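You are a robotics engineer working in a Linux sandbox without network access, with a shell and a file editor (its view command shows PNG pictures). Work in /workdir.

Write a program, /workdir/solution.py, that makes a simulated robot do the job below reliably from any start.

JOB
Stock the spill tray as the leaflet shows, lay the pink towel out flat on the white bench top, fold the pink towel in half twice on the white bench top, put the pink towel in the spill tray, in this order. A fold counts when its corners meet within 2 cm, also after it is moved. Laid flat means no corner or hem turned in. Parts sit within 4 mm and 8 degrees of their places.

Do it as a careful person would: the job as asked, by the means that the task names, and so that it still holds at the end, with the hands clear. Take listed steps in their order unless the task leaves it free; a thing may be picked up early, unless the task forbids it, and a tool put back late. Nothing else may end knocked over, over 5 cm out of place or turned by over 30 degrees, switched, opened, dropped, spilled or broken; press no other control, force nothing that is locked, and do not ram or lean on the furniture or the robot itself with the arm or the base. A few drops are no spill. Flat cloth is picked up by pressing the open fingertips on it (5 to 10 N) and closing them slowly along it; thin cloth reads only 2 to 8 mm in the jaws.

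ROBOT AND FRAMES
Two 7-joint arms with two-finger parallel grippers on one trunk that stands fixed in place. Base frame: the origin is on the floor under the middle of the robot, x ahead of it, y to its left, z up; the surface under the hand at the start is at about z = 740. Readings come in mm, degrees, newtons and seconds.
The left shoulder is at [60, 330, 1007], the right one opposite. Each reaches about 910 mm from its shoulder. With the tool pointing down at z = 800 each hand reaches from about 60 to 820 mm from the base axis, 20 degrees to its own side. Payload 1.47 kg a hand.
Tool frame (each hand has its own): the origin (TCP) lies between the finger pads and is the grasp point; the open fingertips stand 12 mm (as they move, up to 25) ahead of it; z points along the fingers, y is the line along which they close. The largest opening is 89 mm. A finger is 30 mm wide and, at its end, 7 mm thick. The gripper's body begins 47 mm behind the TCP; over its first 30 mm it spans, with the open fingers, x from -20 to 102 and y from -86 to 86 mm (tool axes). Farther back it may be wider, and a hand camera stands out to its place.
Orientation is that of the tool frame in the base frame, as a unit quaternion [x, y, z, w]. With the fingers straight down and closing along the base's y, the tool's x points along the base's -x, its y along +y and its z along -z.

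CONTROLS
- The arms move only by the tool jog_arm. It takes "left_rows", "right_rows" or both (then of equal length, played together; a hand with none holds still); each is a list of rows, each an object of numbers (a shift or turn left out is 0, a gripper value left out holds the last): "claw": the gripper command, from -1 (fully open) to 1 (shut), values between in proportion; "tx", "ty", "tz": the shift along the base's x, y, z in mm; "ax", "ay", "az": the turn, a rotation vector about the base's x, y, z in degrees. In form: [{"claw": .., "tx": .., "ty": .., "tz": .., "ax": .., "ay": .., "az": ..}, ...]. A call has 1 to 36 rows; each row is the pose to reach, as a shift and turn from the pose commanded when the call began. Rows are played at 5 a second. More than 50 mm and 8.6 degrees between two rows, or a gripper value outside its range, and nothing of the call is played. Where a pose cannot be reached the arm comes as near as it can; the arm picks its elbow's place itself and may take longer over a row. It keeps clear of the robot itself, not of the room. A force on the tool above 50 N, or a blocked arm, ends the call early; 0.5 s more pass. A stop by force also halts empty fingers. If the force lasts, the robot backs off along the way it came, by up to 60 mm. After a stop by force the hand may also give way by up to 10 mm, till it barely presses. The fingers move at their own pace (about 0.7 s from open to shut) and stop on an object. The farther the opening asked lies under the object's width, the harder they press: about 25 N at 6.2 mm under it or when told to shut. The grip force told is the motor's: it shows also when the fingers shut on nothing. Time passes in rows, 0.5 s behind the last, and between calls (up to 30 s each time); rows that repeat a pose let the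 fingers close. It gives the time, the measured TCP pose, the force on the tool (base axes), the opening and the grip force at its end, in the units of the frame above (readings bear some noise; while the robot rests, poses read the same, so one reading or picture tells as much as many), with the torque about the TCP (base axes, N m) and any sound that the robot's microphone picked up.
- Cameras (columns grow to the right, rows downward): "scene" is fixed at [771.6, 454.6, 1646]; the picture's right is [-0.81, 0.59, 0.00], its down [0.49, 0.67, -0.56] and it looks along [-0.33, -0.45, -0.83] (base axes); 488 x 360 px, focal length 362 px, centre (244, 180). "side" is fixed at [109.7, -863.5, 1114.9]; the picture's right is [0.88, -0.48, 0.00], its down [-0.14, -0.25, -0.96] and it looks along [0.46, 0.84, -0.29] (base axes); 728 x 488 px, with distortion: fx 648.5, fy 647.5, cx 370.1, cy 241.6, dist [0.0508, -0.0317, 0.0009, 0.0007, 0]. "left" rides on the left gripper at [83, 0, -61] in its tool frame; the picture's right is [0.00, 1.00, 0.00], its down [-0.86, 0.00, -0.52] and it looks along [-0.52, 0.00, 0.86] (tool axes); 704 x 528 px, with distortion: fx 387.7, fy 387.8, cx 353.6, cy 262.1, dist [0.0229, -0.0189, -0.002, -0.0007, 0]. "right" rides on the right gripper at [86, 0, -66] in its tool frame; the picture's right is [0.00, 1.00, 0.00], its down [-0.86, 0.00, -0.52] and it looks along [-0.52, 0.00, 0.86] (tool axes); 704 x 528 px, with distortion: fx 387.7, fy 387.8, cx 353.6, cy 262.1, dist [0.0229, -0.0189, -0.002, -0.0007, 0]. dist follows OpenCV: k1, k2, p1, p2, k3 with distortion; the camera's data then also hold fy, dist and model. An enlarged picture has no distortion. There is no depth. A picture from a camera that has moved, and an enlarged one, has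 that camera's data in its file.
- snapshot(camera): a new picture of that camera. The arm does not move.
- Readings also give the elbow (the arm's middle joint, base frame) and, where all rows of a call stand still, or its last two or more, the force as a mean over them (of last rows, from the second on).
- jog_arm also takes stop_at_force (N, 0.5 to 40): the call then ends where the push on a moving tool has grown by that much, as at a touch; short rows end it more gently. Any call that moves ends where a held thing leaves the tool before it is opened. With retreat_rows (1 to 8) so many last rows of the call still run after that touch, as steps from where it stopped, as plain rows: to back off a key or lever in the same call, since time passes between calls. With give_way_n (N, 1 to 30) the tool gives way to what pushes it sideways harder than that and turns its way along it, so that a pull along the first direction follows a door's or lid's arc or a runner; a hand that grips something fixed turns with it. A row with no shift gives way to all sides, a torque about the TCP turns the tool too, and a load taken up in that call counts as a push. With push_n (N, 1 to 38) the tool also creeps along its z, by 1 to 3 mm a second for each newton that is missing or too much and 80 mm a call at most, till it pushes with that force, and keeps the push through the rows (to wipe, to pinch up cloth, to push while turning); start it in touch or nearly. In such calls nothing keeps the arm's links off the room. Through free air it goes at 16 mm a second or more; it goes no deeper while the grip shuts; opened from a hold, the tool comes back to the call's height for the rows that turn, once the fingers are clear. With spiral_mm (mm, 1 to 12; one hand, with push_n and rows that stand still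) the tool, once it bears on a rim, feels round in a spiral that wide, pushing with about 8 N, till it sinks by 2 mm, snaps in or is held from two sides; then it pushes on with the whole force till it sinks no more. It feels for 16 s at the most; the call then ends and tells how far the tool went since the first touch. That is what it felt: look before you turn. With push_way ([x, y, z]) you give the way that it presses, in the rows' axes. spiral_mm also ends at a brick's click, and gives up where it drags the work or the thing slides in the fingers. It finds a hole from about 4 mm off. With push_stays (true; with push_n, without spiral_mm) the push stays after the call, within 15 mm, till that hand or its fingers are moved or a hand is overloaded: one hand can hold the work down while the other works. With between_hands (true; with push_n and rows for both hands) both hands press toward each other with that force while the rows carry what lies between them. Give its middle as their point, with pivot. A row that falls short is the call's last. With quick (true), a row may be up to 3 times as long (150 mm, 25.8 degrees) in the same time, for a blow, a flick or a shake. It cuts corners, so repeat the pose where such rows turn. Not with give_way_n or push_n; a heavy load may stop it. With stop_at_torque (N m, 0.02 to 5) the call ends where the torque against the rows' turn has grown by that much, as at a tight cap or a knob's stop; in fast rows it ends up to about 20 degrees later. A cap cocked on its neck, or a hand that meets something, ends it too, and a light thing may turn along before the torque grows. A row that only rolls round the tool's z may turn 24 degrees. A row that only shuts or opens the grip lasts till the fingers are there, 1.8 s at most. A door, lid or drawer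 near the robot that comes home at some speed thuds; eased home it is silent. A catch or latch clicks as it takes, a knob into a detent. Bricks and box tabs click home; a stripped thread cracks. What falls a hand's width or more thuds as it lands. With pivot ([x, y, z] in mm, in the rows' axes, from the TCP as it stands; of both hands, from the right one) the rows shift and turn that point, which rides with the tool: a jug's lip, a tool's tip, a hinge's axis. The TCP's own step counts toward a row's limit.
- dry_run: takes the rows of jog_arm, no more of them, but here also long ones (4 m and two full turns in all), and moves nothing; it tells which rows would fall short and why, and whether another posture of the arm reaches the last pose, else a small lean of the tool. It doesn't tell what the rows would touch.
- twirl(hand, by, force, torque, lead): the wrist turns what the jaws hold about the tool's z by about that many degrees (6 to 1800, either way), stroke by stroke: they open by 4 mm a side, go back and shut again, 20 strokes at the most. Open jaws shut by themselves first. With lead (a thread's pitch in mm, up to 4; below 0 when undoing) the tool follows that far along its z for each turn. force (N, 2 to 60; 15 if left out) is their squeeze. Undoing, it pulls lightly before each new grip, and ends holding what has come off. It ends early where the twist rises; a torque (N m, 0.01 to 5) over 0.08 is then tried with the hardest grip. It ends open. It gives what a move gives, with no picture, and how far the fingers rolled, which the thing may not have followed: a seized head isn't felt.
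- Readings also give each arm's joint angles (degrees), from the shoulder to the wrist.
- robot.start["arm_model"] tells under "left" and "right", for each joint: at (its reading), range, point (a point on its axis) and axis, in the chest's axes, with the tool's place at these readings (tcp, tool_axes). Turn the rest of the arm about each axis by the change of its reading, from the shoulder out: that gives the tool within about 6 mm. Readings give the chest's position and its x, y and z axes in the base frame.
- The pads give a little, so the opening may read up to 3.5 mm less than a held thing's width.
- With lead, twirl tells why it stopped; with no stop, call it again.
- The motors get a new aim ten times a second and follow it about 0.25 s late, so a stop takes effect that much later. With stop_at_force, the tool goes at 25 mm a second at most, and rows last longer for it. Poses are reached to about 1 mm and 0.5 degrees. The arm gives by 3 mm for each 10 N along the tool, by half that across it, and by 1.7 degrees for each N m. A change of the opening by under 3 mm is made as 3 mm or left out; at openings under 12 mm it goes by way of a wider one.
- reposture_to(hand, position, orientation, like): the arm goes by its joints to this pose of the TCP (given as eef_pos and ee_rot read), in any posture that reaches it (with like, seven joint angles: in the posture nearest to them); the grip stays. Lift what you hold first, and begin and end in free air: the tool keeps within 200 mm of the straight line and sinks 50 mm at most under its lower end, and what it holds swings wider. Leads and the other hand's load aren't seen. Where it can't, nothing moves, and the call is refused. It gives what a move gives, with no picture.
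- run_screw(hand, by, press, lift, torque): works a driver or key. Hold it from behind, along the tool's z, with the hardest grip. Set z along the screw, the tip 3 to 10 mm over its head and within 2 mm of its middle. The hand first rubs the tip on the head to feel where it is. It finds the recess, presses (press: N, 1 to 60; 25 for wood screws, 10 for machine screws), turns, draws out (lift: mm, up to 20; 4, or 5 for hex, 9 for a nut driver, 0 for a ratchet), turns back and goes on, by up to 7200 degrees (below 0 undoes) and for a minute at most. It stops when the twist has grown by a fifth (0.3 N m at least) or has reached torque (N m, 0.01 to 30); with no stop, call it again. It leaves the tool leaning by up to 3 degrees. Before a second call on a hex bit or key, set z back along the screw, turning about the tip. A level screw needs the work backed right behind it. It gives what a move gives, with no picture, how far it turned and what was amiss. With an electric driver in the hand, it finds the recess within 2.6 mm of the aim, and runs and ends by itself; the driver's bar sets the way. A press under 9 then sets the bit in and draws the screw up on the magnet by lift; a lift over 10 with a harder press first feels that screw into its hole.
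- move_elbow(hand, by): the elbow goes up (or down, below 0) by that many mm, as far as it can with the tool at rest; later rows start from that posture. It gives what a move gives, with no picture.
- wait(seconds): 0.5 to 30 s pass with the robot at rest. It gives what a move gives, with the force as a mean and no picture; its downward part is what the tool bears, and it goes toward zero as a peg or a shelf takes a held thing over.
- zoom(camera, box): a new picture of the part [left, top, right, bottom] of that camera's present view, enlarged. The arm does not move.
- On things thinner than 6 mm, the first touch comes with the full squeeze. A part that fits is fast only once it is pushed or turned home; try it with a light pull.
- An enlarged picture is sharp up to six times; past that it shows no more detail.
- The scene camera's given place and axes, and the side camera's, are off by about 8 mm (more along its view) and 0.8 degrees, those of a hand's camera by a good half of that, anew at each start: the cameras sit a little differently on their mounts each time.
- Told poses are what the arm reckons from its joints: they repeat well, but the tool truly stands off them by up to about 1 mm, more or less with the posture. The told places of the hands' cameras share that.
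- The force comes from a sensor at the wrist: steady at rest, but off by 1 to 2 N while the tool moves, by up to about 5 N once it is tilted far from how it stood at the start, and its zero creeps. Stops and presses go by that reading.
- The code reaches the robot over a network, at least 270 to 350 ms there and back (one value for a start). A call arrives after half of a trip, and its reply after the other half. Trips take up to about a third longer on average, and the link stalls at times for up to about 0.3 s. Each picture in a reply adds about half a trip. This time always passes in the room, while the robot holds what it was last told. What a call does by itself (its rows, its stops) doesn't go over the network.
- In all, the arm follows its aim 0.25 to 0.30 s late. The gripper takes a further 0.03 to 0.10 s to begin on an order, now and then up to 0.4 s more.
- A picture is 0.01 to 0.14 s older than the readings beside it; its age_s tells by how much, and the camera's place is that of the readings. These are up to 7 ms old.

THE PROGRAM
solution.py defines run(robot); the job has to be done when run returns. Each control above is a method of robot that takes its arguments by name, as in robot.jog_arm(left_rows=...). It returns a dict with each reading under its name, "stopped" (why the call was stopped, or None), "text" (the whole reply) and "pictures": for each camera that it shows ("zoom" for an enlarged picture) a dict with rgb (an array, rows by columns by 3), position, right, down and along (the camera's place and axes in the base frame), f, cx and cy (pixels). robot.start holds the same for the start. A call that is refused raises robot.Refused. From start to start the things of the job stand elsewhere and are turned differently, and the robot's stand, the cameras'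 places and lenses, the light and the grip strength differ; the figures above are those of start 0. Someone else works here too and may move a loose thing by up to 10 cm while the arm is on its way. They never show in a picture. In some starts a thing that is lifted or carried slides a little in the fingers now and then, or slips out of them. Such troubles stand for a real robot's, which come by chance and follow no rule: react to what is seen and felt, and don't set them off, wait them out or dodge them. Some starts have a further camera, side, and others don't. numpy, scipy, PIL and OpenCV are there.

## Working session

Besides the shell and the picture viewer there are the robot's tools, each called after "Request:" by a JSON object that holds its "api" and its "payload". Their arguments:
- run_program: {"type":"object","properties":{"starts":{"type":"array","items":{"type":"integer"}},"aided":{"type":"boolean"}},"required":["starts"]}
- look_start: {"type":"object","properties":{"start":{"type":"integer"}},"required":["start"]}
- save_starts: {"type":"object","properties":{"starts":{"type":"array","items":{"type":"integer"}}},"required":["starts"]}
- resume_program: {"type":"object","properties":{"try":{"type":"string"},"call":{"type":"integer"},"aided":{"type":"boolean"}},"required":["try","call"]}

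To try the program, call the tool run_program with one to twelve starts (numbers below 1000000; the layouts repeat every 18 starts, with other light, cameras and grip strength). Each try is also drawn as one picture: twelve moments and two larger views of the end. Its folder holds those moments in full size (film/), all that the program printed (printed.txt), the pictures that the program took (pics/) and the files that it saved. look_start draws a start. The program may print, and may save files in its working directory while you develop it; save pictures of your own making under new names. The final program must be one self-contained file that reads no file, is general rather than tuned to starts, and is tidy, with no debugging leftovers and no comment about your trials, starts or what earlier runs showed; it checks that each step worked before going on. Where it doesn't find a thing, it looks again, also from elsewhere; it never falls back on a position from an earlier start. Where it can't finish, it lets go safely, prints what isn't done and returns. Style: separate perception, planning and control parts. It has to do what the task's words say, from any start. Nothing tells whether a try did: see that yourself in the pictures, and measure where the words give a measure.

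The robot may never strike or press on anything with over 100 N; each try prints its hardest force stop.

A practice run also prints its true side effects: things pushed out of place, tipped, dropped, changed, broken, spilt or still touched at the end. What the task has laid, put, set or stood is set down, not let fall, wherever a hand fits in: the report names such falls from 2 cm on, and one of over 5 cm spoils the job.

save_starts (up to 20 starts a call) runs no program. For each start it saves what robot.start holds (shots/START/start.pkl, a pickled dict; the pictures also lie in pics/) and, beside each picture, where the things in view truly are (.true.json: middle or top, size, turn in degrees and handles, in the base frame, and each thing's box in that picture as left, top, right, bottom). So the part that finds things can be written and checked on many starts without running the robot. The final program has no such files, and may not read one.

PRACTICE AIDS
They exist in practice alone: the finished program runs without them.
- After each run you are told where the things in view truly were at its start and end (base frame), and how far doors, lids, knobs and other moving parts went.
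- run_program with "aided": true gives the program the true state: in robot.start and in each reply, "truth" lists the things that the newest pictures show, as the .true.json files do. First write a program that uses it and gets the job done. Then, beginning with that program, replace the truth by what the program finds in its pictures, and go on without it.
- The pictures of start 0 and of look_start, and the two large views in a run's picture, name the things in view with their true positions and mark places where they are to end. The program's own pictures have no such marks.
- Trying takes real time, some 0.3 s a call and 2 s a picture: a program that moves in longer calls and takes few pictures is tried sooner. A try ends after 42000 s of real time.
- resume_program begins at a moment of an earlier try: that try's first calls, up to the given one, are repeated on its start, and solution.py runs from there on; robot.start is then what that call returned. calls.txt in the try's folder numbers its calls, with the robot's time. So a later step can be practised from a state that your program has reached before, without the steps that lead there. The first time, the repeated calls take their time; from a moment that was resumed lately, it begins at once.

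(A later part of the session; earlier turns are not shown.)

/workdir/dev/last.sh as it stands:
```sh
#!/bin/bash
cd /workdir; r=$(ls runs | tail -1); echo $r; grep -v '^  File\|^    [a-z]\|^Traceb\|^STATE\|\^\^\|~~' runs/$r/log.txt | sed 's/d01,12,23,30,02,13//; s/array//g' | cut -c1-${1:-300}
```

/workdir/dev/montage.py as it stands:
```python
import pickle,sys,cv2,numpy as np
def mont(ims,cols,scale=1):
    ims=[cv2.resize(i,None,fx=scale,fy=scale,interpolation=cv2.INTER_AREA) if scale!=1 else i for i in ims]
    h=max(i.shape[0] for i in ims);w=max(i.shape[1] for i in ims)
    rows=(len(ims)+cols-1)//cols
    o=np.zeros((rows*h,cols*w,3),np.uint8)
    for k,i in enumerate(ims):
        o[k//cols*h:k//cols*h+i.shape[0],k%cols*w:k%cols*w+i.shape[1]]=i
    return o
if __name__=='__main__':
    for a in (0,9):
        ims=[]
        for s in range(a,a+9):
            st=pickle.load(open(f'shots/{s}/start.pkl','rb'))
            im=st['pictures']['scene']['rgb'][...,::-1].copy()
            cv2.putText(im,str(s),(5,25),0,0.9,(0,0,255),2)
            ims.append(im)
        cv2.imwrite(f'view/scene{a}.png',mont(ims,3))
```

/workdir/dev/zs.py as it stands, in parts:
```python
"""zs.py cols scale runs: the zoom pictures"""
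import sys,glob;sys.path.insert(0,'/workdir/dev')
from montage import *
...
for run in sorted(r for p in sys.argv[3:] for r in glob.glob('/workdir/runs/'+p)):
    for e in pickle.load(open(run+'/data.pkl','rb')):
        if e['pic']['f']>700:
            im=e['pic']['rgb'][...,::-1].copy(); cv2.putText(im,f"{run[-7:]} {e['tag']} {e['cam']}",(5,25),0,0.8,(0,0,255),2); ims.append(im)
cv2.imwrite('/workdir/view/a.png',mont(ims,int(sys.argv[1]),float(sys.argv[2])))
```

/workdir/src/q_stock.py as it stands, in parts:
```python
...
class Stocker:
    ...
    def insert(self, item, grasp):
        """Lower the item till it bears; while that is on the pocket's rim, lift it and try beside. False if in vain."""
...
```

```bash
cd /workdir && dev/last.sh | grep -v "_tray" | cut -c1-200; sed -i "s/        if 'shake_out' in l: out.append('TRAIL')/        if l.startswith('PAR'): out.append(re.sub(r\"[' ]|\\\\.0\\\\b\",'',l.split(' ',2)[2]))\n        elif re.match('  (REJECTED|NO PLAN|cannot|out of)',l): out.append(l.strip())\n        elif 'follow_end' in l: out.append('fe'+l.split('],',1)[1].replace(' ',''))\n        elif 'shake_out' in l: out.append('T')/; s/'(m%s d%s)'%(','.join(m\[5\].split()),m\[6\]) if c>0.93 else ''/''/" dev/sq.py; python dev/sq.py '073_*'
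```

```text
074_start35
  [6 t308] search [ 0.3 -0.5  0. ] 0.0 LYING 138 | z737 tilt90
  [10] stopped: stopped in row 15 (left hand): the force on the tool changed by as much as was asked; the 
  [12 t326] drag ('left', Pose(pos=([ 581. , -123.4,  801. ]), yaw=138.0, lean=([0., 0.])), ([-2.6, 49.9,  0. ]))
  [12 t326] make_room None
  [18 t335] search [-1.2 -1.4  0. ] 0.0 LYING -42 | z737 tilt90
  [21] stopped: stopped in row 15 (left hand): the force on the tool changed by as much as was asked; the 
  [23 t353] drag ('left', Pose(pos=([533.6, -92.5, 798.7]), yaw=47.99999999999997, lean=([25.,  0.])), ([-2.6, 49.9,  0. ]))
  [23 t353] make_room None
  [30 t365] search [0.3 0.8 0. ] 0.0 LYING -42 | z737 tilt90
  [33 t373] measure ('left', 'waste ba', '[ 1.6 -0.2  0. ] 0.0 LYING -42 | z737 tilt90')
  [35 t375] measure ('left', 'waste ba', '[ 2.2 -0.3  0. ] 0.0 LYING -42 | z737 tilt90')
  [40 t385] take ('left', True, 'lean', 30, False)
  [43] stopped: stopped in row 12 (left hand): the force on the tool changed by as much as was asked; the 
  [45 t399] relay [ 0.  -0.   0.1] 0.0 LYING 98 | z737 tilt90
  [48 t407] measure ('left', 'waste ba', '[ 1.8 -1.2  0. ] 0.0 LYING -84 | z737 tilt90')
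  [48 t407] take ('left', False, 'lean', 52, False)
  [53 t418] measure ('right', 'waste ba', '[0.1 0.5 0. ] 0.0 LYING 96 | z737 tilt90')
  [53 t418] take ('right', False, 'lean', 44, False)
  [58 t430] measure ('left', 'waste ba', '[ 1.7 -1.   0. ] 0.0 LYING -84 | z737 tilt90')
  [58 t430] take ('left', False, 'lean', 52, False)
  [63 t443] measure ('right', 'waste ba', '[0.2 0.6 0. ] 0.0 LYING 96 | z737 tilt90')
  [63 t443] take ('right', False, 'lean', 44, False)
  [68 t454] measure ('left', 'waste ba', '[ 1.8 -1.1  0. ] 0.0 LYING -84 | z737 tilt90')
  [68 t454] take ('left', False, 'lean', 52, False)
  [73 t465] measure ('right', 'waste ba', '[0.1 0.7 0. ] 0.0 LYING 96 | z737 tilt90')
  [73 t465] take ('right', False, 'lean', 44, False)
  [78 t477] measure ('left', 'waste ba', '[ 1.6 -1.1  0. ] 0.0 LYING -84 | z737 tilt90')
  [78 t477] take ('left', False, 'lean', 52, False)
  [83 t490] measure ('right', 'waste ba', '[-0.   0.7  0. ] 0.0 LYING 96 | z737 tilt90')
  [83 t490] take ('right', False, 'lean', 44, False)
  [88 t501] measure ('left', 'waste ba', '[ 1.8 -1.1  0. ] 0.0 LYING -84 | z737 tilt90')
  [88 t501] take ('left', False, 'lean', 52, False)
  [93 t514] measure ('right', 'waste ba', '[0.1 0.5 0. ] 0.0 LYING 96 | z737 tilt90')
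  [93 t514] take ('right', False, 'lean', 44, False)
  [98 t525] measure ('left', 'waste ba', '[ 1.4 -1.2  0. ] 0.0 LYING -84 | z737 tilt90')
  [98 t525] take ('left', False, 'lean', 52, False)
  [103 t537] measure ('right', 'waste ba', '[-0.1  0.5  0. ] 0.0 LYING 96 | z737 tilt90')
  [103 t537] take ('right', False, 'lean', 44, False)
<run_path>.Trouble: the waste bag roll is not in its pocket
REAL 146 {'jog_arm': 83, 'snapshot': 16, 'reposture_to': 40} 23 pics
24:
25: @188:.34 T @209:.40 T @230:.35 [0@15 2@59] s409- @260:.61 [0@19 2@67] s415- @292:.66 [3@19 2@18] s338+ @314:1.01 {askew:5,high:1,lean:48} [0@135 1@140] 
   @331 f1 376,139,367,134 m12,11,11 [[16,10],[-3,12]] [2@107 1@16] fe[[7,25],[19,22]]) 
   @361 f2 181,139,174,135 m18,10,5 [[12,-2],[10,-1],[-4,-13]]z[0,4,12,29]max19 
   @394 f2 186,120,184,130 m22,12,8 [[2,8],[-1,5],[-21,10]]z[0,5,12,26]max23well-14[12.3.] T @423:.38 T @444:.52 [3@11 2@19] s343+ @466:1.00 {askew:10,high:0,lean:38} [0@137 1@138] 
   @483 f1 387,122,372,123 m19,16,3 [[11,22],[-11,15]] REJECTED 1 [3@48 1@44] s295- @513:1.01 [2@19 1@15] s244+ @533:1.02 {askew:0,high:0,lean:38} [2@135 3@139] 
   @551 f1 375,138,371,141 m8,9,4 [[-22,0],[-22,-4]] [3@103 3@11] fe[[22,22],[18,1]]) 
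   @579 f2 175,147,177,145 m17,14,13 [[-3,-22],[2,-22],[-16,1]]z[0,8,19,19]max29
26: @204:.37 [3@19 1@18] s448+ @251:.60 [2@19 1@11] s241+ @271:1.01 {askew:0,high:0,lean:48} [2@138 3@140] 
   @289 f1 376,149,373,139 m8,6,4 [[20,-2],[27,-3]] [3@105 3@9] fe[[27,-9],[24,17]]) 
   @317 f2 171,149,174,155 m21,14,9 [[-3,26],[-21,39],[-7,14]]z[0,-2,6,7]max44 
   @350 f2 186,137,179,140 m13,10,20 [[-6,32],[-29,44],[-15,17]]z[0,-8,-16,0]max53well-5[-16.4.] T @379:.40 [0@15 2@57] s406- @408:.64 [3@19 2@17] s334+ @429:1.02 {askew:5,high:0,lean:38} [0@140 1@138] 
   @446 f1 387,120,370,130 m21,18,5 [[12,16],[-5,13]] REJECTED 1 [3@45 1@46] s297- @478:.66 [0@16 1@15] s341- @500:.95 T @521:.59 [0@17 2@16] s442+ @556:.59 [1@20 2@11] s243+ @577:.96 [1@14 2@18] s242+ @597:1.03 {askew:10,high:1,lean:38} [1@143 0@141] 
   @615 f1 376,137,384,139 m5,5,3 [[-9,-1],[-11,3]] [3@113 3@12] LOST
27: @159:.31 T @180:.43 [2@9 0@17] s442- @215:.43 [2@17 3@21] s335+ @237:.80 [2@16 3@15] s330- @258:.83 [0@19 3@11] s238+ @278:1.03 {askew:0,high:1,lean:48} [0@141 1@137] 
   @296 f1 375,146,372,123 m18,11,6 [[2,-11],[25,-8]] REJECTED 1 T @327:.49 T @348:.45 [2@12 3@12] s342- @370:.91 [2@17 3@13] s337- @392:.98 [2@14 3@10] s338- @414:.96 [2@14 3@11] s337- @436:.95 [2@14 3@10] s338- @458:.97 [2@14 3@11] s334- @479:.96 [2@15 3@10] s337- @501:.95 T @522:.40 T @543:.41 T @564:.46 T @585:.57 [2@17 0@14] s442+ @620:.58 [3@21 0@11] s246+ @641:.79 [3@18 0@19] s237+
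28: @222:.32 T @243:.56 [1@18 3@17] s443+ @292:.49 [1@9 3@16] s442- @325:.52 [1@12 3@17] s442- @358:.52 [1@12 3@9] s442- @391:.55 T @412:.47 [1@13 3@18] s442- @447:.46 [0@18 3@11] s227+ @469:1.00 {askew:10,high:0,lean:38} [0@138 1@143] 
   @487 f1 372,122,384,120 m21,15,3 [[6,17],[-17,10]] REJECTED 1 [0@50 1@46] s300- @520:.50 [3@32 1@49] s309- @542:.68 T @563:.39 [0@19 2@59] s415- @593:.68 [3@19 2@18] s334+ @614:1.01 {askew:5,high:0,lean:48} [0@141 1@133] 
   @631 f1 367,134,373,134 m12,11,10 [[10,12],[31,25]] [2@114 1@15] fe[[7,28],[16,26]]) 
   @659 f2 168,141,181,138 m24,10,2 [[9,-2],[11,-9],[-3,-29]]z[0,5,14,26]max29 
   @692 f2 181,127,181,117 m25,6,6 [[2,6],[5,-8],[-13,-9]]z[0,5,15,25]max21well-16[11.1.] T
29: @168:.29 [1@12 2@10] s211+ @190:1.01 {askew:5,high:1,lean:48} [3@143 2@137] 
   @208 f1 371,129,374,122 m19,17,5 [[-5,12],[13,-33]] REJECTED 1 [3@49 2@40] s316- @241:1.03 {askew:5,high:0,lean:48} [3@140 2@138] 
   @258 f1 379,138,377,138 m3,4,2 [[6,6],[3,3]] [1@110 2@10] fe[[21,19],[23,21]]) 
   @286 f2 174,138,188,136 m18,4,1 [[3,3],[5,-1],[-9,-3]]z[0,6,16,23]max14 
   @321 f2 183,143,175,127 m17,17,12 [[7,-6],[-11,17],[-27,20]]z[0,6,11,18]max42well-7[-13.0.] T @349:.39 [1@65 3@17] s404+ @389:.58 [0@19 3@9] s244+ @410:1.02 {askew:5,high:0,lean:48} [2@143 3@143] 
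   @428 f1 374,120,374,148 m21,19,11 [[12,20],[-25,18]] REJECTED 1 [1@50 3@41] s295- @458:1.01 [2@19 3@13] LOSTr @476:.98 [1@20 0@16] s337+ @498:1.03 {askew:0,high:0,lean:48} [2@138 3@138] 
   @515 f1 364,135,377,148 m15,14,1 [[12,14],[-27,14]] [0@109 0@12] fe[[21,19],[32,-5]]) 
   @544 f2 179,141,176,145 m16,10,5 [[11,-26],[4,1],[-7,0]]z[0,4,6,20]max32 
   @579 f2 188,129,177,132 m15,12,22 [[12,-23],[-5,-7],[-15,2]]z[0,6,5,9]max36well-9[-13.-3.] T
30: @192:.34 T @213:.47 [1@19 0@20] s318+ @234:.86 [0@20 3@15] s240+ @254:1.03 {askew:10,high:1,lean:38} [0@137 1@137] 
   @272 f1 378,147,374,122 m19,16,8 [[2,23],[-29,15]] REJECTED 1 [0@49 1@38] s300- @303:.99 [0@14 1@16] s343- @325:1.02 [3@18 2@20] s333+ @346:1.02 {askew:5,high:1,lean:38} [0@137 1@136] 
   @363 f1 386,122,370,125 m19,19,0 [[11,17],[-14,10]] REJECTED 1 [0@46 1@45] s294- @396:.65 T @417:.36 T @438:.45 [1@13 3@7] s296- @468:.63 [2@21 3@10] s323+ @488:.55 [2@18 1@12] s238- @508:.91 [3@15 0@21] LOSTl @527:.92 [3@15 0@20] s226+ @547:1.02 {askew:5,high:1,lean:38} [1@145 0@144] 
   @565 f1 371,141,377,134 m8,7,7 [[3,8],[6,4]] [3@117 0@14] fe[[15,17],[20,22]]) 
   @594 f2 178,137,177,144 m15,10,7 [[5,6],[10,-6],[-5,-9]]z[0,9,17,19]max18
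31: @153:.39 [3@20 1@18] s421+ @194:.59 [2@19 1@14] s229+ @214:.74 [3@16 1@13] s442- @249:.59 [2@19 1@8] s228+ @269:1.00 {askew:5,high:0,lean:48} [2@135 3@143] 
   @287 f1 356,144,366,140 m23,25,8 [[-18,-4],[27,26]] REJECTED 1 T @318:.45 T @339:.48 T @360:.50 [3@29 2@42] s293- @382:.49 [3@28 2@39] s299- @404:.49 [3@30 2@31] s305- @426:.49 FAIL[3@27 2@32] @444:.49 T @465:.41 [1@14 3@73] s415- @497:.68 [2@19 3@16] s342+ LOST @528:.46 [2@21 0@14] s442- @563:.60 [3@19 0@13] s244+
32: @187:.33 T @208:.47 [2@16 3@20] s338+ @230:.97 [3@18 0@14] s242+ @250:1.02 {askew:0,high:0,lean:48} [3@139 2@141] 
   @268 f1 376,139,378,138 m3,5,0 [[-9,0],[8,-4]] [1@111 1@11] fe[[22,14],[18,22]]) 
   @296 f2 185,139,174,135 m18,8,5 [[-4,8],[-18,-2],[2,5]]z[0,6,28,19]max21 
   @332 f2 182,135,182,121 m21,9,14 [[-1,2],[-31,5],[-8,2]]z[0,7,27,18]max31well-20[-6.1.] @352:.27 T @374:.54 [1@15 3@17] s442- @409:.58 [0@20 3@12] s243+ @429:1.01 {askew:10,high:0,lean:48} [0@139 1@141] 
   @447 f1 379,122,375,118 m23,11,2 [[-5,-13],[-28,-34]] REJECTED 1 [3@8 1@46] s301- @480:.58 [0@16 1@16] s340- @502:1.02 {askew:10,high:1,lean:48} [0@140 1@140] 
   @519 f1 372,124,372,122 m19,12,2 [[8,14],[46,28]] REJECTED 1 T @550:.46 [0@8 1@17] s341- @572:.98 [0@15 1@15] s334- @593:1.01 {askew:5,high:0,lean:38} [0@141 1@138] 
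   @610 f1 369,133,369,124 m17,9,7 [[8,10],[43,32]] [2@113 1@13] fe[[-4,-23],[19,24]])
33: @237:.29 T @258:.39 T @279:.40 [0@12 2@14] s424- @310:.59 [1@18 2@8] s242+ @330:1.00 {askew:5,high:1,lean:48} [1@136 0@141] 
   @348 f1 376,137,379,137 m4,6,3 [[8,1],[5,-2]] [3@115 3@15] fe[[20,17],[18,22]]) 
   @377 f2 190,134,179,137 m13,6,3 [[1,5],[13,10],[-3,3]]z[0,8,16,24]max17 
   @413 f2 175,121,188,118 m24,11,2 [[-10,4],[5,3],[-15,6]]z[0,9,17,20]max20well-20[-6.-6.] T @442:.49 [3@16 1@17] s442- @475:.57 [3@10 2@19] s339+ @501:.52 FAIL[2@17 1@10] @521:.51 T @542:.45 [2@16 3@17] s331+ @563:.92 [3@17 0@19] s239+ @583:1.01 {askew:0,high:1,lean:48} [3@139 2@140] 
   @601 f1 375,136,375,136 m5,7,2 [[-9,-1],[8,-2]] [1@115 1@14] fe[[18,18],[15,26]]) 
   @630 f2 174,132,189,135 m18,11,12 [[-2,7],[-11,-20],[8,-7]]z[0,4,27,17]max28 
   @664 f2 176,120,186,118 m24,8,7 [[-10,4],[-18,-8],[4,-6]]z[0,5,27,16]max22well-22[-5.-6.] T
34: @192:.37 T @213:.46 FAIL[0@22 3@1] @226:.46 FAIL[0@23 3@1] @239:.46 T @260:.44 [0@24 2@18] s442- @295:.58 [1@23 2@11] s236+ @315:.75 [0@12 2@20] s442- @350:.61 [1@25 2@17] s240+ @370:1.03 {askew:0,high:0,lean:48} [3@146 1@147] 
   @388 f1 379,139,378,135 m6,11,5 [[-9,-4],[6,3]] [1@106 2@11] fe[[19,14],[21,21]]) 
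   @416 f2 189,135,176,137 m16,6,4 [[3,7],[-4,5],[8,9]]z[0,8,24,18]max12 
   @452 f2 171,135,186,120 m22,6,3 [[3,4],[-10,3],[7,-1]]z[0,10,21,18]max17well-12[-11.-1.] @473:.26 T @495:.52 [2@23 3@18] s330+ @517:1.02 {askew:5,high:1,lean:38} [1@134 0@133] 
   @534 f1 365,136,373,135 m14,8,0 [[-20,-3],[-7,-3]] [0@100 0@12] fe[[22,23],[18,18]]) 
   @563 f2 170,142,176,141 m22,17,14 [[-3,-5],[10,-17],[-16,5]]z[0,7,9,23]max34 
   @598 f2 164,150,193,130 m28,14,1 [[-1,-9],[2,-33],[-29,3]]z[0,7,11,15]max46well-9[-6.5.] T @627:.56 [3@24 1@18] LOSTr @645:.56 [3@24 1@20] s415+
35:
```

```bash
cd /workdir && grep -n "mark" src/*.py | head; grep -n "def top_end" -A25 src/*.py | cut -d- -f3- | head -40; grep -h "observe f1" runs/0[3-6]*/log.txt | grep -o "REL.*" | sort | uniq | tr -d ' ' | sed 's/REL//' | tr '\n' ' '; python - <<'E'
import pickle,glob,cv2,sys
sys.path.insert(0,'/workdir/dev')
from montage import *
ims=[]
for run in sorted(glob.glob('/workdir/runs/073_*')):
    for e in pickle.load(open(run+'/data.pkl','rb')):
        if e.get('kind')=='strip':
            im=cv2.resize(e['pic']['rgb'][::-1,::-1,::-1],(500,500)); cv2.putText(im,f"{run[-2:]} {e['tag']}",(5,490),0,1,(0,0,255),2); ims.append(im)
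print(len(ims),e['pic']['rgb'].shape); cv2.imwrite('/workdir/view/a.png',mont(ims[:40],8,0.42))
E
```

```text
src/b_things.py:21:    Its mark tells its top end: a height, and the HSV channel that is lower there than at the mirrored height.
src/b_things.py:29:    mark: tuple
src/d_percept2.py:93:def mark_contrast(view, item, frame):
src/d_percept2.py:94:    """Above 0 where the item's mark lies at the end where this pose has it."""
src/d_percept2.py:97:        return colours(view)[1][band, item.mark[1]].mean() if band.any() else 0.0
src/d_percept2.py:98:    return level(item.height - item.mark[0]) - level(item.mark[0])
src/d_percept2.py:128:            if not frame.is_upright and not item.tinted_from and mark_contrast(view, item, frame) < 0:
[[-10,-10],[8,-2]] [[-2,-6],[7,0]] [[-4,7],[5,5]] [[-5,-11],[10,-7]] [[-7,-8],[10,-6]] [[-7,-9],[10,-9]] [[0,3],[7,-1]] [[1,-3],[5,-5]] [[10,-1],[5,0]] [[11,6],[-2,2]] [[12,4],[7,0]] [[13,5],[12,0]] [[13,9],[1,8]] [[17,8],[1,7]] [[2,-4],[-1,-9]] [[3,0],[7,-1]] [[4,2],[8,-2]] [[4,5],[4,4]] [[5,3],[3,1]] [[7,0],[5,0]] [[7,0],[5,1]] [[7,2],[4,0]] [[8,-2],[4,0]] [[8,13],[-8,7]] [[9,-1],[5,0]] [[9,3],[5,0]] 50 (360, 488, 3)
```

View /workdir/view/a.png

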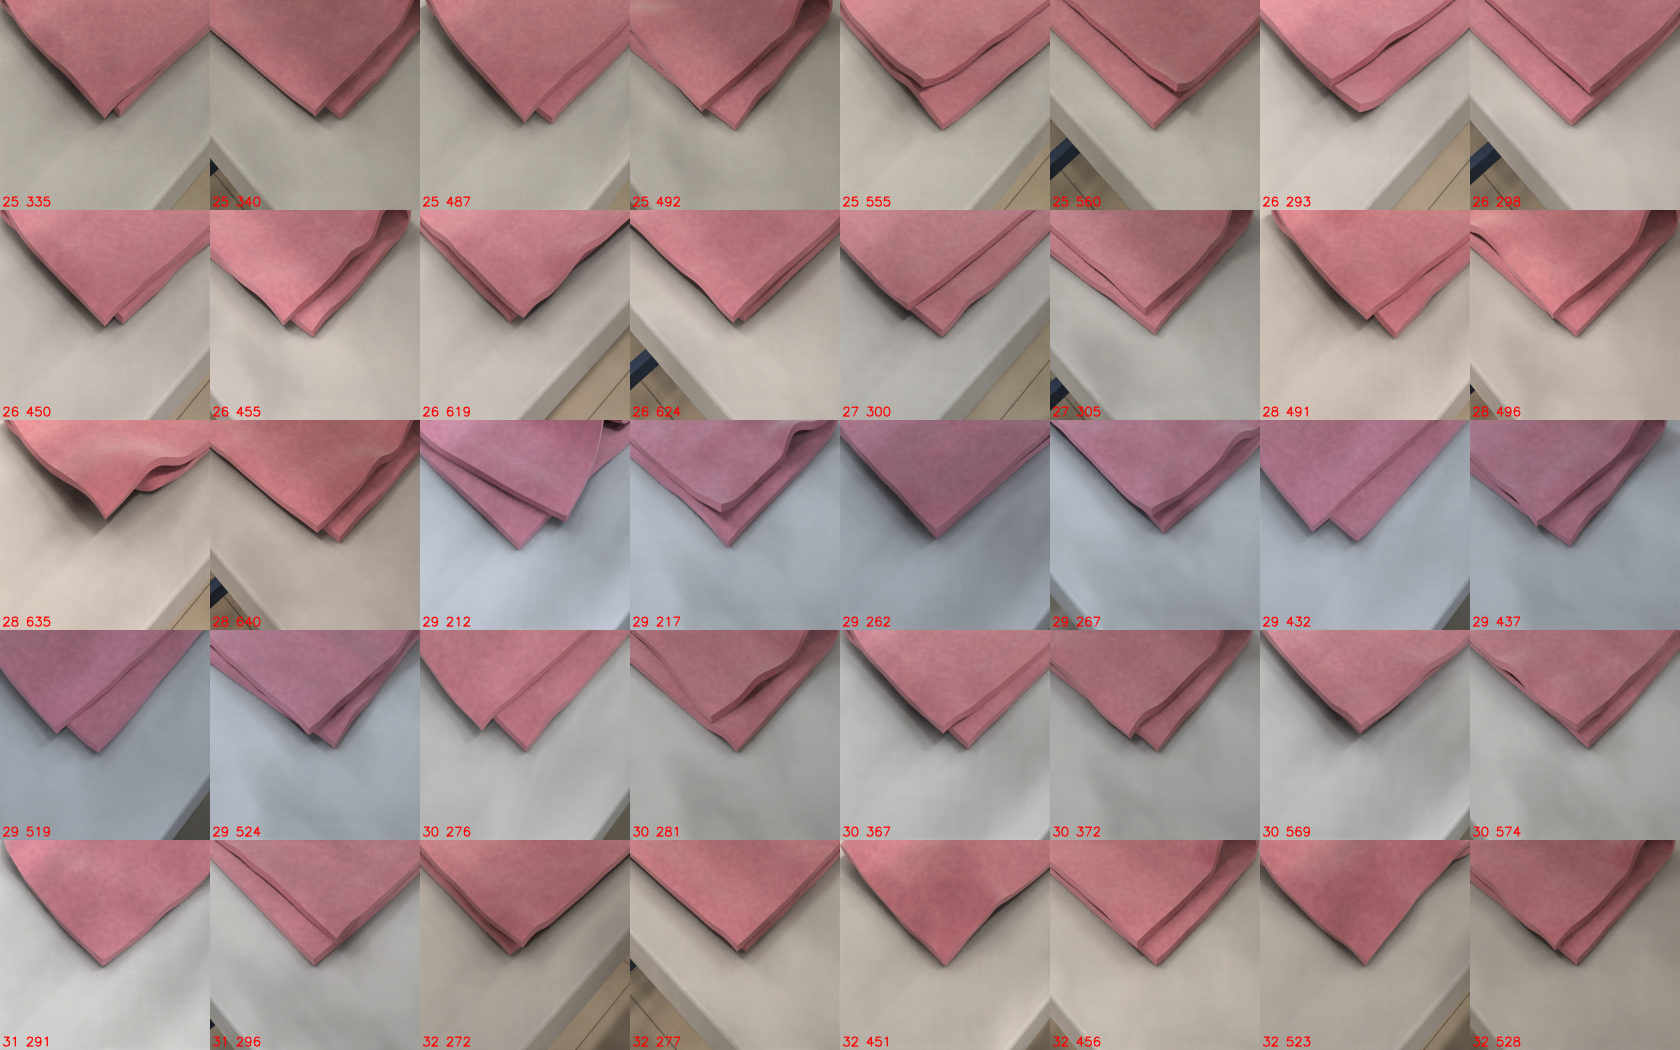

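```bash
cd /workdir && wc -l src/*.py && cat dev/build.sh && cat src/z_run.py src/r_towel.py
```

```text
   234 src/a_geometry.py
   139 src/b_things.py
   225 src/c_percept.py
   210 src/d_percept2.py
   144 src/e_cloth.py
   337 src/h_plan.py
   442 src/i_cloth_plan.py
   157 src/m_control.py
   141 src/p_bench.py
   198 src/q_stock.py
   323 src/r_towel.py
    30 src/z_run.py
  2580 total
#!/bin/bash
# usage: build.sh [extra dev files]
cd /workdir; cat src/*.py "$@" > solution.py; python3 -m py_compile solution.py && wc -l solution.py


# ======================================================================================
# The job as a whole
# ======================================================================================

def clear_hands(worker):
    """Set down whatever the hands still hold, let go of it, and take them out of the way."""
    rig = worker.rig
    for hand in HANDS:
        if rig.is_gripping(hand):
            rig.move(hand, rig.pose(hand).at_z(LAY_Z), stop_at_force=3, speed=25)
        rig.grip({hand: min(rig.opening(hand) + 30, FULL_OPENING)})
    for hand in HANDS:
        worker.park(hand)


def run(robot):
    worker = Worker(robot)
    stocker, folder = Stocker(worker), Folder(worker)
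    try:
        worker.survey()
        for item in KIT:
            stocker.stock(item)
        folder.finish()
        print("Done: the tray is stocked, and the folded towel lies in it.")
    except (Trouble, robot.Refused) as trouble:
        undone = [f"put the {item.name} in its pocket" for item in KIT if item not in worker.world.stocked]
        print(f"Stopped: {trouble}. Not done: {'; '.join(undone + folder.steps_left())}.")
    clear_hands(worker)


# ======================================================================================
# The job: the towel
# ======================================================================================

EMPTY_READING = 2.0
FOUR_LAYERS_READING = 7.5
THICKEST_READING = 24.0
TAUT_FORCE = 0.7
DIAGONAL_SPAN = 385.0
SURE = -4.0
MOST_GOES = 30


class Mishap(Exception):
    """The towel was not as expected, or was missed or lost."""


class TowelHands:
    """Looking at the towel, and taking, moving and letting go of it."""

    def __init__(self, worker):
        self.worker, self.rig, self.world = worker, worker.rig, worker.world
        self.pinched_at = {}

    def observe(self, folds=0):
        """The whole towel, seen from above."""
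        for attempt in range(8):
            if self.world.towel is None:
                self.search()
            box = cv2.boxPoints(cv2.minAreaRect(self.world.towel.astype(np.float32)))
            level = (self.world.levels_at(box.mean(0)) + [BENCH_Z])[0]
            middle = at_height(box.mean(0), level)
            hand = "left" if middle[1] > -110 else "right"
            easy = middle_yaw(hand, middle)
            yaw = easy + wrap(bearing(min(box[1] - box[0], box[2] - box[1], key=norm)) - easy, 180)
            pose = viewing(hand, middle, 430 + 25 * (attempt // 2), yaw + 30 * (attempt // 3), slant=24)
            cloth = spot_cloth(self.worker.look_from_above(hand, pose), 2 ** folds * TOWEL_LAYER, level)
            self.world.towel = cloth and hull_of(cloth.outline)
            if cloth and cloth.is_whole and (norm(cloth.middle - middle[:2]) < 70 or attempt > 1):
                return cloth
        raise Trouble("the towel could not be seen as a whole")

    def search(self):
        for hand in HANDS:
            cloths = [cloth for cloth in map(spot_cloth, self.worker.sweep(hand)) if cloth and cloth.cover > 0.12]
            if cloths:
                self.world.towel = hull_of(max(cloths, key=lambda cloth: cloth.cover).outline)
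                return
        raise Trouble("the towel was not found")

    def holding(self):
        return [hand for hand in HANDS if EMPTY_READING < self.rig.opening(hand) < THICKEST_READING]

    def approach(self, poses):
        """Bring these hands over their poses, open; the other one stays out of the way."""
        for hand in HANDS:
            if hand not in poses:
                self.worker.park(hand)
        for hand, pose in poses.items():
            self.worker.swing_over(hand, pose.shifted(-6 * (len(poses) - 1) * pose.lean), elbow_out=True)
        if self.rig.follow({hand: [hovering(pose)] for hand, pose in poses.items()},
                           openings=dict.fromkeys(poses, FULL_OPENING)):
            raise Mishap

    def check_place(self, cloth, poses, layers):
        """How far from where it was seen each hand finds the towel, from just over its pose."""
        self.approach(poses)
        shifts = {}
        for hand, pose in poses.items():
            near = spot_cloth(self.rig.look(hand), layers * TOWEL_LAYER)
            shifts[hand] = near and near.shift_from(cloth, pose.pos[:2])
            if shifts[hand] is None:
                raise Mishap
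        return shifts

    def take(self, cloth, poses, pinch):
        """Pinch the towel, if it still lies as it was seen. Returns how far from there each hand found it."""
        shifts = self.check_place(cloth, poses, pinch.layers)
        self.pinch({hand: pose.shifted(shifts[hand]) for hand, pose in poses.items()}, pinch)
        return shifts

    def pinch(self, poses, pinch):
        """Press the open fingertips on the cloth and close them slowly along it."""
        openings = [pinch.opening] * 10 + list(np.arange(pinch.opening - 4, 11.9, -4)) + [0.0] * 4
        self.rig.follow({hand: [pose.shifted((20 + 2 * pinch.layers) * UP)] for hand, pose in poses.items()},
                        speed=150, openings=dict.fromkeys(poses, pinch.opening))
        self.rig.press(poses, openings, pinch.push)
        self.rig.grip(dict.fromkeys(poses, 0.0))
        self.pinched_at = poses
        if not all(pinch.least < self.rig.opening(hand) < THICKEST_READING for hand in poses):
            self.release(poses, pinch.opening)
            raise Mishap

    def scoop(self, cloth, spine):
        """Slide a finger of the right hand under the folded towel's fold, and shut on all its layers."""
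        spine = spine.shifted(self.check_place(cloth, {"right": spine.pose(*SCOOP[0])}, 4)["right"])
        self.pinched_at = {}
        self.rig.move("right", spine.pose(*SCOOP[0]), opening=SCOOP[0][3])
        self.worker.swing_over("left", steadying(spine), elbow_out=True)
        self.rig.move("left", steadying(spine).shifted(100 * UP), steadying(spine).shifted(10 * UP),
                      opening=STEADYING_OPENING, speed=150)
        self.rig.hold_down("left", 8.0)
        self.rig.move("right", *spine.poses(SCOOP[1:]), speed=40)
        self.rig.play({"right": spine.poses(CLAMP + CLAMP[-1:])}, [step[3] for step in CLAMP[:-1]] + [0.0, 0.0], repeat=2)
        self.worker.park("left")
        if not FOUR_LAYERS_READING < self.rig.opening("right") < THICKEST_READING:
            self.rig.move("right", *spine.poses(SCOOP[::-1]), opening=SCOOP[0][3], speed=40)
            self.leave(["right"])
            raise Mishap
        return spine

    def follow_end(self, cloth, spine):
        """How far the end of the strip that has this spot has been drawn along since it was seen."""
        end = cloth.edge_near(spine.pos[:2], spine.way)
        for hand in ("right", "left"):
            now = spot_cloth(self.rig.look(hand), 2.5 * TOWEL_LAYER)
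            if now:
                rough = now.edge_near(end - DRAWN_NEARER * spine.way, spine.way) - end
                fine = now.shift_from(replace(cloth, outline=cloth.outline + rough), end + rough + 35 * spine.way, 30)
                if fine is not None:
                    return rough + fine
        raise Mishap

    def let_go(self, spines, steps):
        """Open the fingers that have laid the towel down by these steps."""
        steps = letting_go(steps)
        self.rig.play({hand: [leaning_out(hand, pose) for pose in spine.poses(steps)] for hand, spine in spines.items()},
                      [step[3] for step in steps], repeat=2)
        self.leave(spines)

    def carry(self, paths, speed=120.0):
        if self.rig.follow(paths, speed) or not set(paths) <= set(self.holding()):
            raise Mishap

    def release(self, hands, opening):
        """Open the fingers slowly, and lift them off the towel."""
        self.rig.open_slowly(hands, opening)
        self.leave(hands)

    def smooth_down(self, hands, drifts=None):
        """Let go with the fingertips lightly on the cloth, so that they smooth out the pleat of the pinch."""
        self.rig.press(hands, [0.0] * 3 + list(np.linspace(14.0, 62.0, 10)), 2.5, drifts)
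        self.leave(hands)

    def leave(self, hands):
        poses = {hand: self.rig.pose(hand) for hand in hands}
        self.rig.follow({hand: [drawn_in(hand, pose.shifted(shift)) for shift in (40 * UP, at_height(-2 * pose.lean, 110))]
                         for hand, pose in poses.items()}, speed=100)

    def stretch(self, room, hold, span):
        """Draw the hands apart till the hanging towel is taut between them. Returns their distance."""
        def pull():
            return (self.rig.force("right")[1] - self.rig.force("left")[1]) / 2

        slack = pull()
        while pull() - slack < TAUT_FORCE and span < 440:
            span += 9.0
            self.carry(hold.paths([hanging(room, span)] * 3))
        return span - max(pull() - slack - 1.0, 0.0) / 0.35

    def put_back(self, hands):
        """Take what these hands still hold back to where they pinched it."""
        self.rig.follow({hand: [self.pinched_at[hand].shifted(z * UP) for z in (40, 4)] for hand in hands}, 120)
        self.smooth_down(hands)

    def trail(self, room, hand):
        """Hang the towel from one hand and draw it out on the bench; the other hand lets go."""
        self.rig.grip({OTHER[hand]: FULL_OPENING})
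        self.worker.park(OTHER[hand])
        path = trailing(room, hand, self.rig.pose(hand))
        self.world.towel = hull_of([pose.pos[:2] + aside for pose in path[-4:] for aside in ([-60, 0], [60, 0])])
        for pose in path:
            if self.rig.opening(hand) > EMPTY_READING:
                self.rig.move(hand, pose, speed=130)
        self.release([hand], TIP_PINCH.opening)


class Folder:
    """Takes the towel through its steps, going back to spreading it whenever its shape is not as it should be."""

    def __init__(self, worker):
        self.worker, self.rig, self.world = worker, worker.rig, worker.world
        self.hands = TowelHands(worker)
        self.folds = None
        self.fold_faces = None
        self.notes = []
        self.poor_passes = 0

    def finish(self):
        for _ in range(MOST_GOES):
            cloth = self.hands.observe(self.folds or 0)
            if self.folds:
                self.notes = [(corner, SURE) for corner in self.loose_corners(cloth)]
            if self.folds is None or not cloth.has_folds(self.folds):
                self.folds = 0 if cloth.has_folds(0) else None
            if self.folds == 2:
                self.world.tray = self.worker.find_tray()
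                if outside_by(self.world.well, cloth.outline).max() < 6:
                    return
            room = Room(self.world)
            try:
                step = {0: self.fold_once, 1: self.fold_again, 2: self.put_in_tray}.get(self.folds)
                if step is None or not step(room, cloth):
                    self.spread(room, cloth)
            except (Mishap, self.rig.robot.Refused):
                self.recover(room)
        raise Trouble("the towel would not lie as it should")

    def loose_corners(self, cloth):
        """Where the folded towel's own corners lie on each other."""
        return cloth.side_facing(-self.fold_faces)[self.folds - 1:2]

    def steps_left(self):
        steps = ["lay the towel out flat", "fold it in half", "fold it in half again", "put it in the tray"]
        return steps[0 if self.folds is None else self.folds + 1:]

    def recover(self, room):
        """Let go of the towel: where it was taken, if it has not come far from there, or else drawn out."""
        holding = self.hands.holding()
        for hand in set(HANDS) - set(holding):
            self.rig.grip({hand: FULL_OPENING})
            self.worker.park(hand)
        if holding and all(hand in self.hands.pinched_at and self.rig.pose(hand).pos[2] < 920 for hand in holding):
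            self.hands.put_back(holding)
        elif holding:
            self.trail(room, holding[0])

    def spread(self, room, cloth):
        """Make one move toward a flat towel. Trailed by a corner, it shows the opposite one; hung by those two,
        it lies as two triangles; and hung by one side, it can be laid flat."""
        pinch = TOP_PINCH if cloth.is_doubled else TIP_PINCH
        hold = choose_hold(room, cloth, self.notes, pinch) if self.poor_passes < 4 and cloth.cover > 0.29 else None
        if hold is None:
            self.shake_out(room, cloth, pinch)
        else:
            self.poor_passes += 1.0 if cloth.cover < 0.85 else 0.5
            self.draw_out(room, cloth, hold, pinch)

    def draw_out(self, room, cloth, hold, pinch):
        """Hang the towel taut between two tips and draw it out on the bench."""
        self.notes = self.notes + [(pose.pos[:2], 1.0) for pose in hold.pinches.values()]
        self.hands.take(cloth, hold.pinches, pinch)
        lines = hold.lifting(room)
        self.hands.carry(hold.paths(lines), 150)
        self.hands.pinched_at = {}
        span = self.hands.stretch(room, hold, lines[-1].span)
        diagonal = span > DIAGONAL_SPAN
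        if diagonal:
            hold = replace(hold, side=-1.0)
        plan = laying(room, hold, span)
        if plan is None:
            raise Mishap
        there, drawing = plan
        self.hands.carry(hold.paths(there), 100)
        self.world.towel = hull_of([line.spot(hand)[:2] for line in (drawing[0], drawing[-1]) for hand in HANDS])
        self.hands.carry(hold.paths(drawing))
        self.notes = [(self.rig.pose(hand).pos[:2], SURE if diagonal else 1.2) for hand in HANDS]
        self.rig.follow({hand: [self.rig.pose(hand).at_z(LAY_Z - 3)] for hand in HANDS}, speed=60)
        self.hands.smooth_down(HANDS, {hand: 0.4 * hold.outward(hand) for hand in HANDS})

    def shake_out(self, room, cloth, pinch):
        """Hang the towel from one spot of its top layer and trail it along the bench."""
        choice = choose_spot(room, cloth, self.notes, pinch)
        if choice is None:
            raise Trouble("no hand can get at the towel")
        hand, pose = choice
        self.notes = self.notes + [(pose.pos[:2], 3.0)]
        self.hands.approach({hand: pose})
        self.hands.pinch({hand: pose}, pinch)
        self.trail(room, hand)

    def trail(self, room, hand):
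        self.hands.trail(room, hand)
        self.notes, self.poor_passes = [], 0

    def fold_once(self, room, cloth):
        """Halve the flat towel into a strip. False if it does not lie where that can be done."""
        plan = first_fold(room, cloth)
        if plan is None:
            return False
        paths, spines = plan
        self.hands.take(cloth, {hand: path[0] for hand, path in paths.items()}, MIDDLE_PINCH)
        self.hands.carry({hand: path[1:4] for hand, path in paths.items()}, 100)
        self.hands.carry({hand: path[4:] for hand, path in paths.items()}, 70)
        self.hands.let_go(spines, DRAW_OUT)
        self.note_fold(spines, 1)
        return True

    def fold_again(self, room, cloth):
        """Take one end of the strip onto the other. False if it does not lie where that can be done."""
        plan = second_fold(room, cloth)
        if plan is None:
            return False
        starts, goals = plan
        self.hands.take(cloth, {hand: spine.pose(*END_TAKE) for hand, spine in starts.items()}, END_PINCH)
        self.hands.carry(stepping(starts, TAKE_UP), 70)
        shift = self.hands.follow_end(cloth, goals["right"])
        goals = {hand: spine.shifted(shift) for hand, spine in goals.items()}
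        self.hands.carry(stepping(goals, TURN_OVER), 70)
        self.hands.let_go(goals, TURN_OVER)
        self.note_fold(goals, 2)
        self.fold_faces = -self.fold_faces
        return True

    def note_fold(self, spines, folds):
        self.folds, self.fold_faces, self.notes = folds, spines["left"].way, []
        self.world.towel = hull_of(np.vstack([rectangle((90, 90), spine.pos[:2] - 80 * spine.way) for spine in spines.values()]))

    def put_in_tray(self, room, cloth):
        """Lift the folded towel by its fold and lay it in the tray's well. False if it does not lie for that."""
        plan = into_tray(room, cloth, self.fold_faces)
        if plan is None:
            return False
        start, goal = self.hands.scoop(cloth, plan[0]), plan[1]
        up, down = ([leaning_out("right", pose) for pose in poses] for poses in (start.poses(LIFT), goal.poses(LAY)))
        self.hands.carry({"right": up + swinging(up[-1], down[0]) + down[:2]}, 100)
        self.world.towel = self.world.well
        self.hands.carry({"right": down[2:]}, 70)
        self.hands.let_go({"right": goal}, LAY)
        self.fold_faces = goal.way
        return True
```

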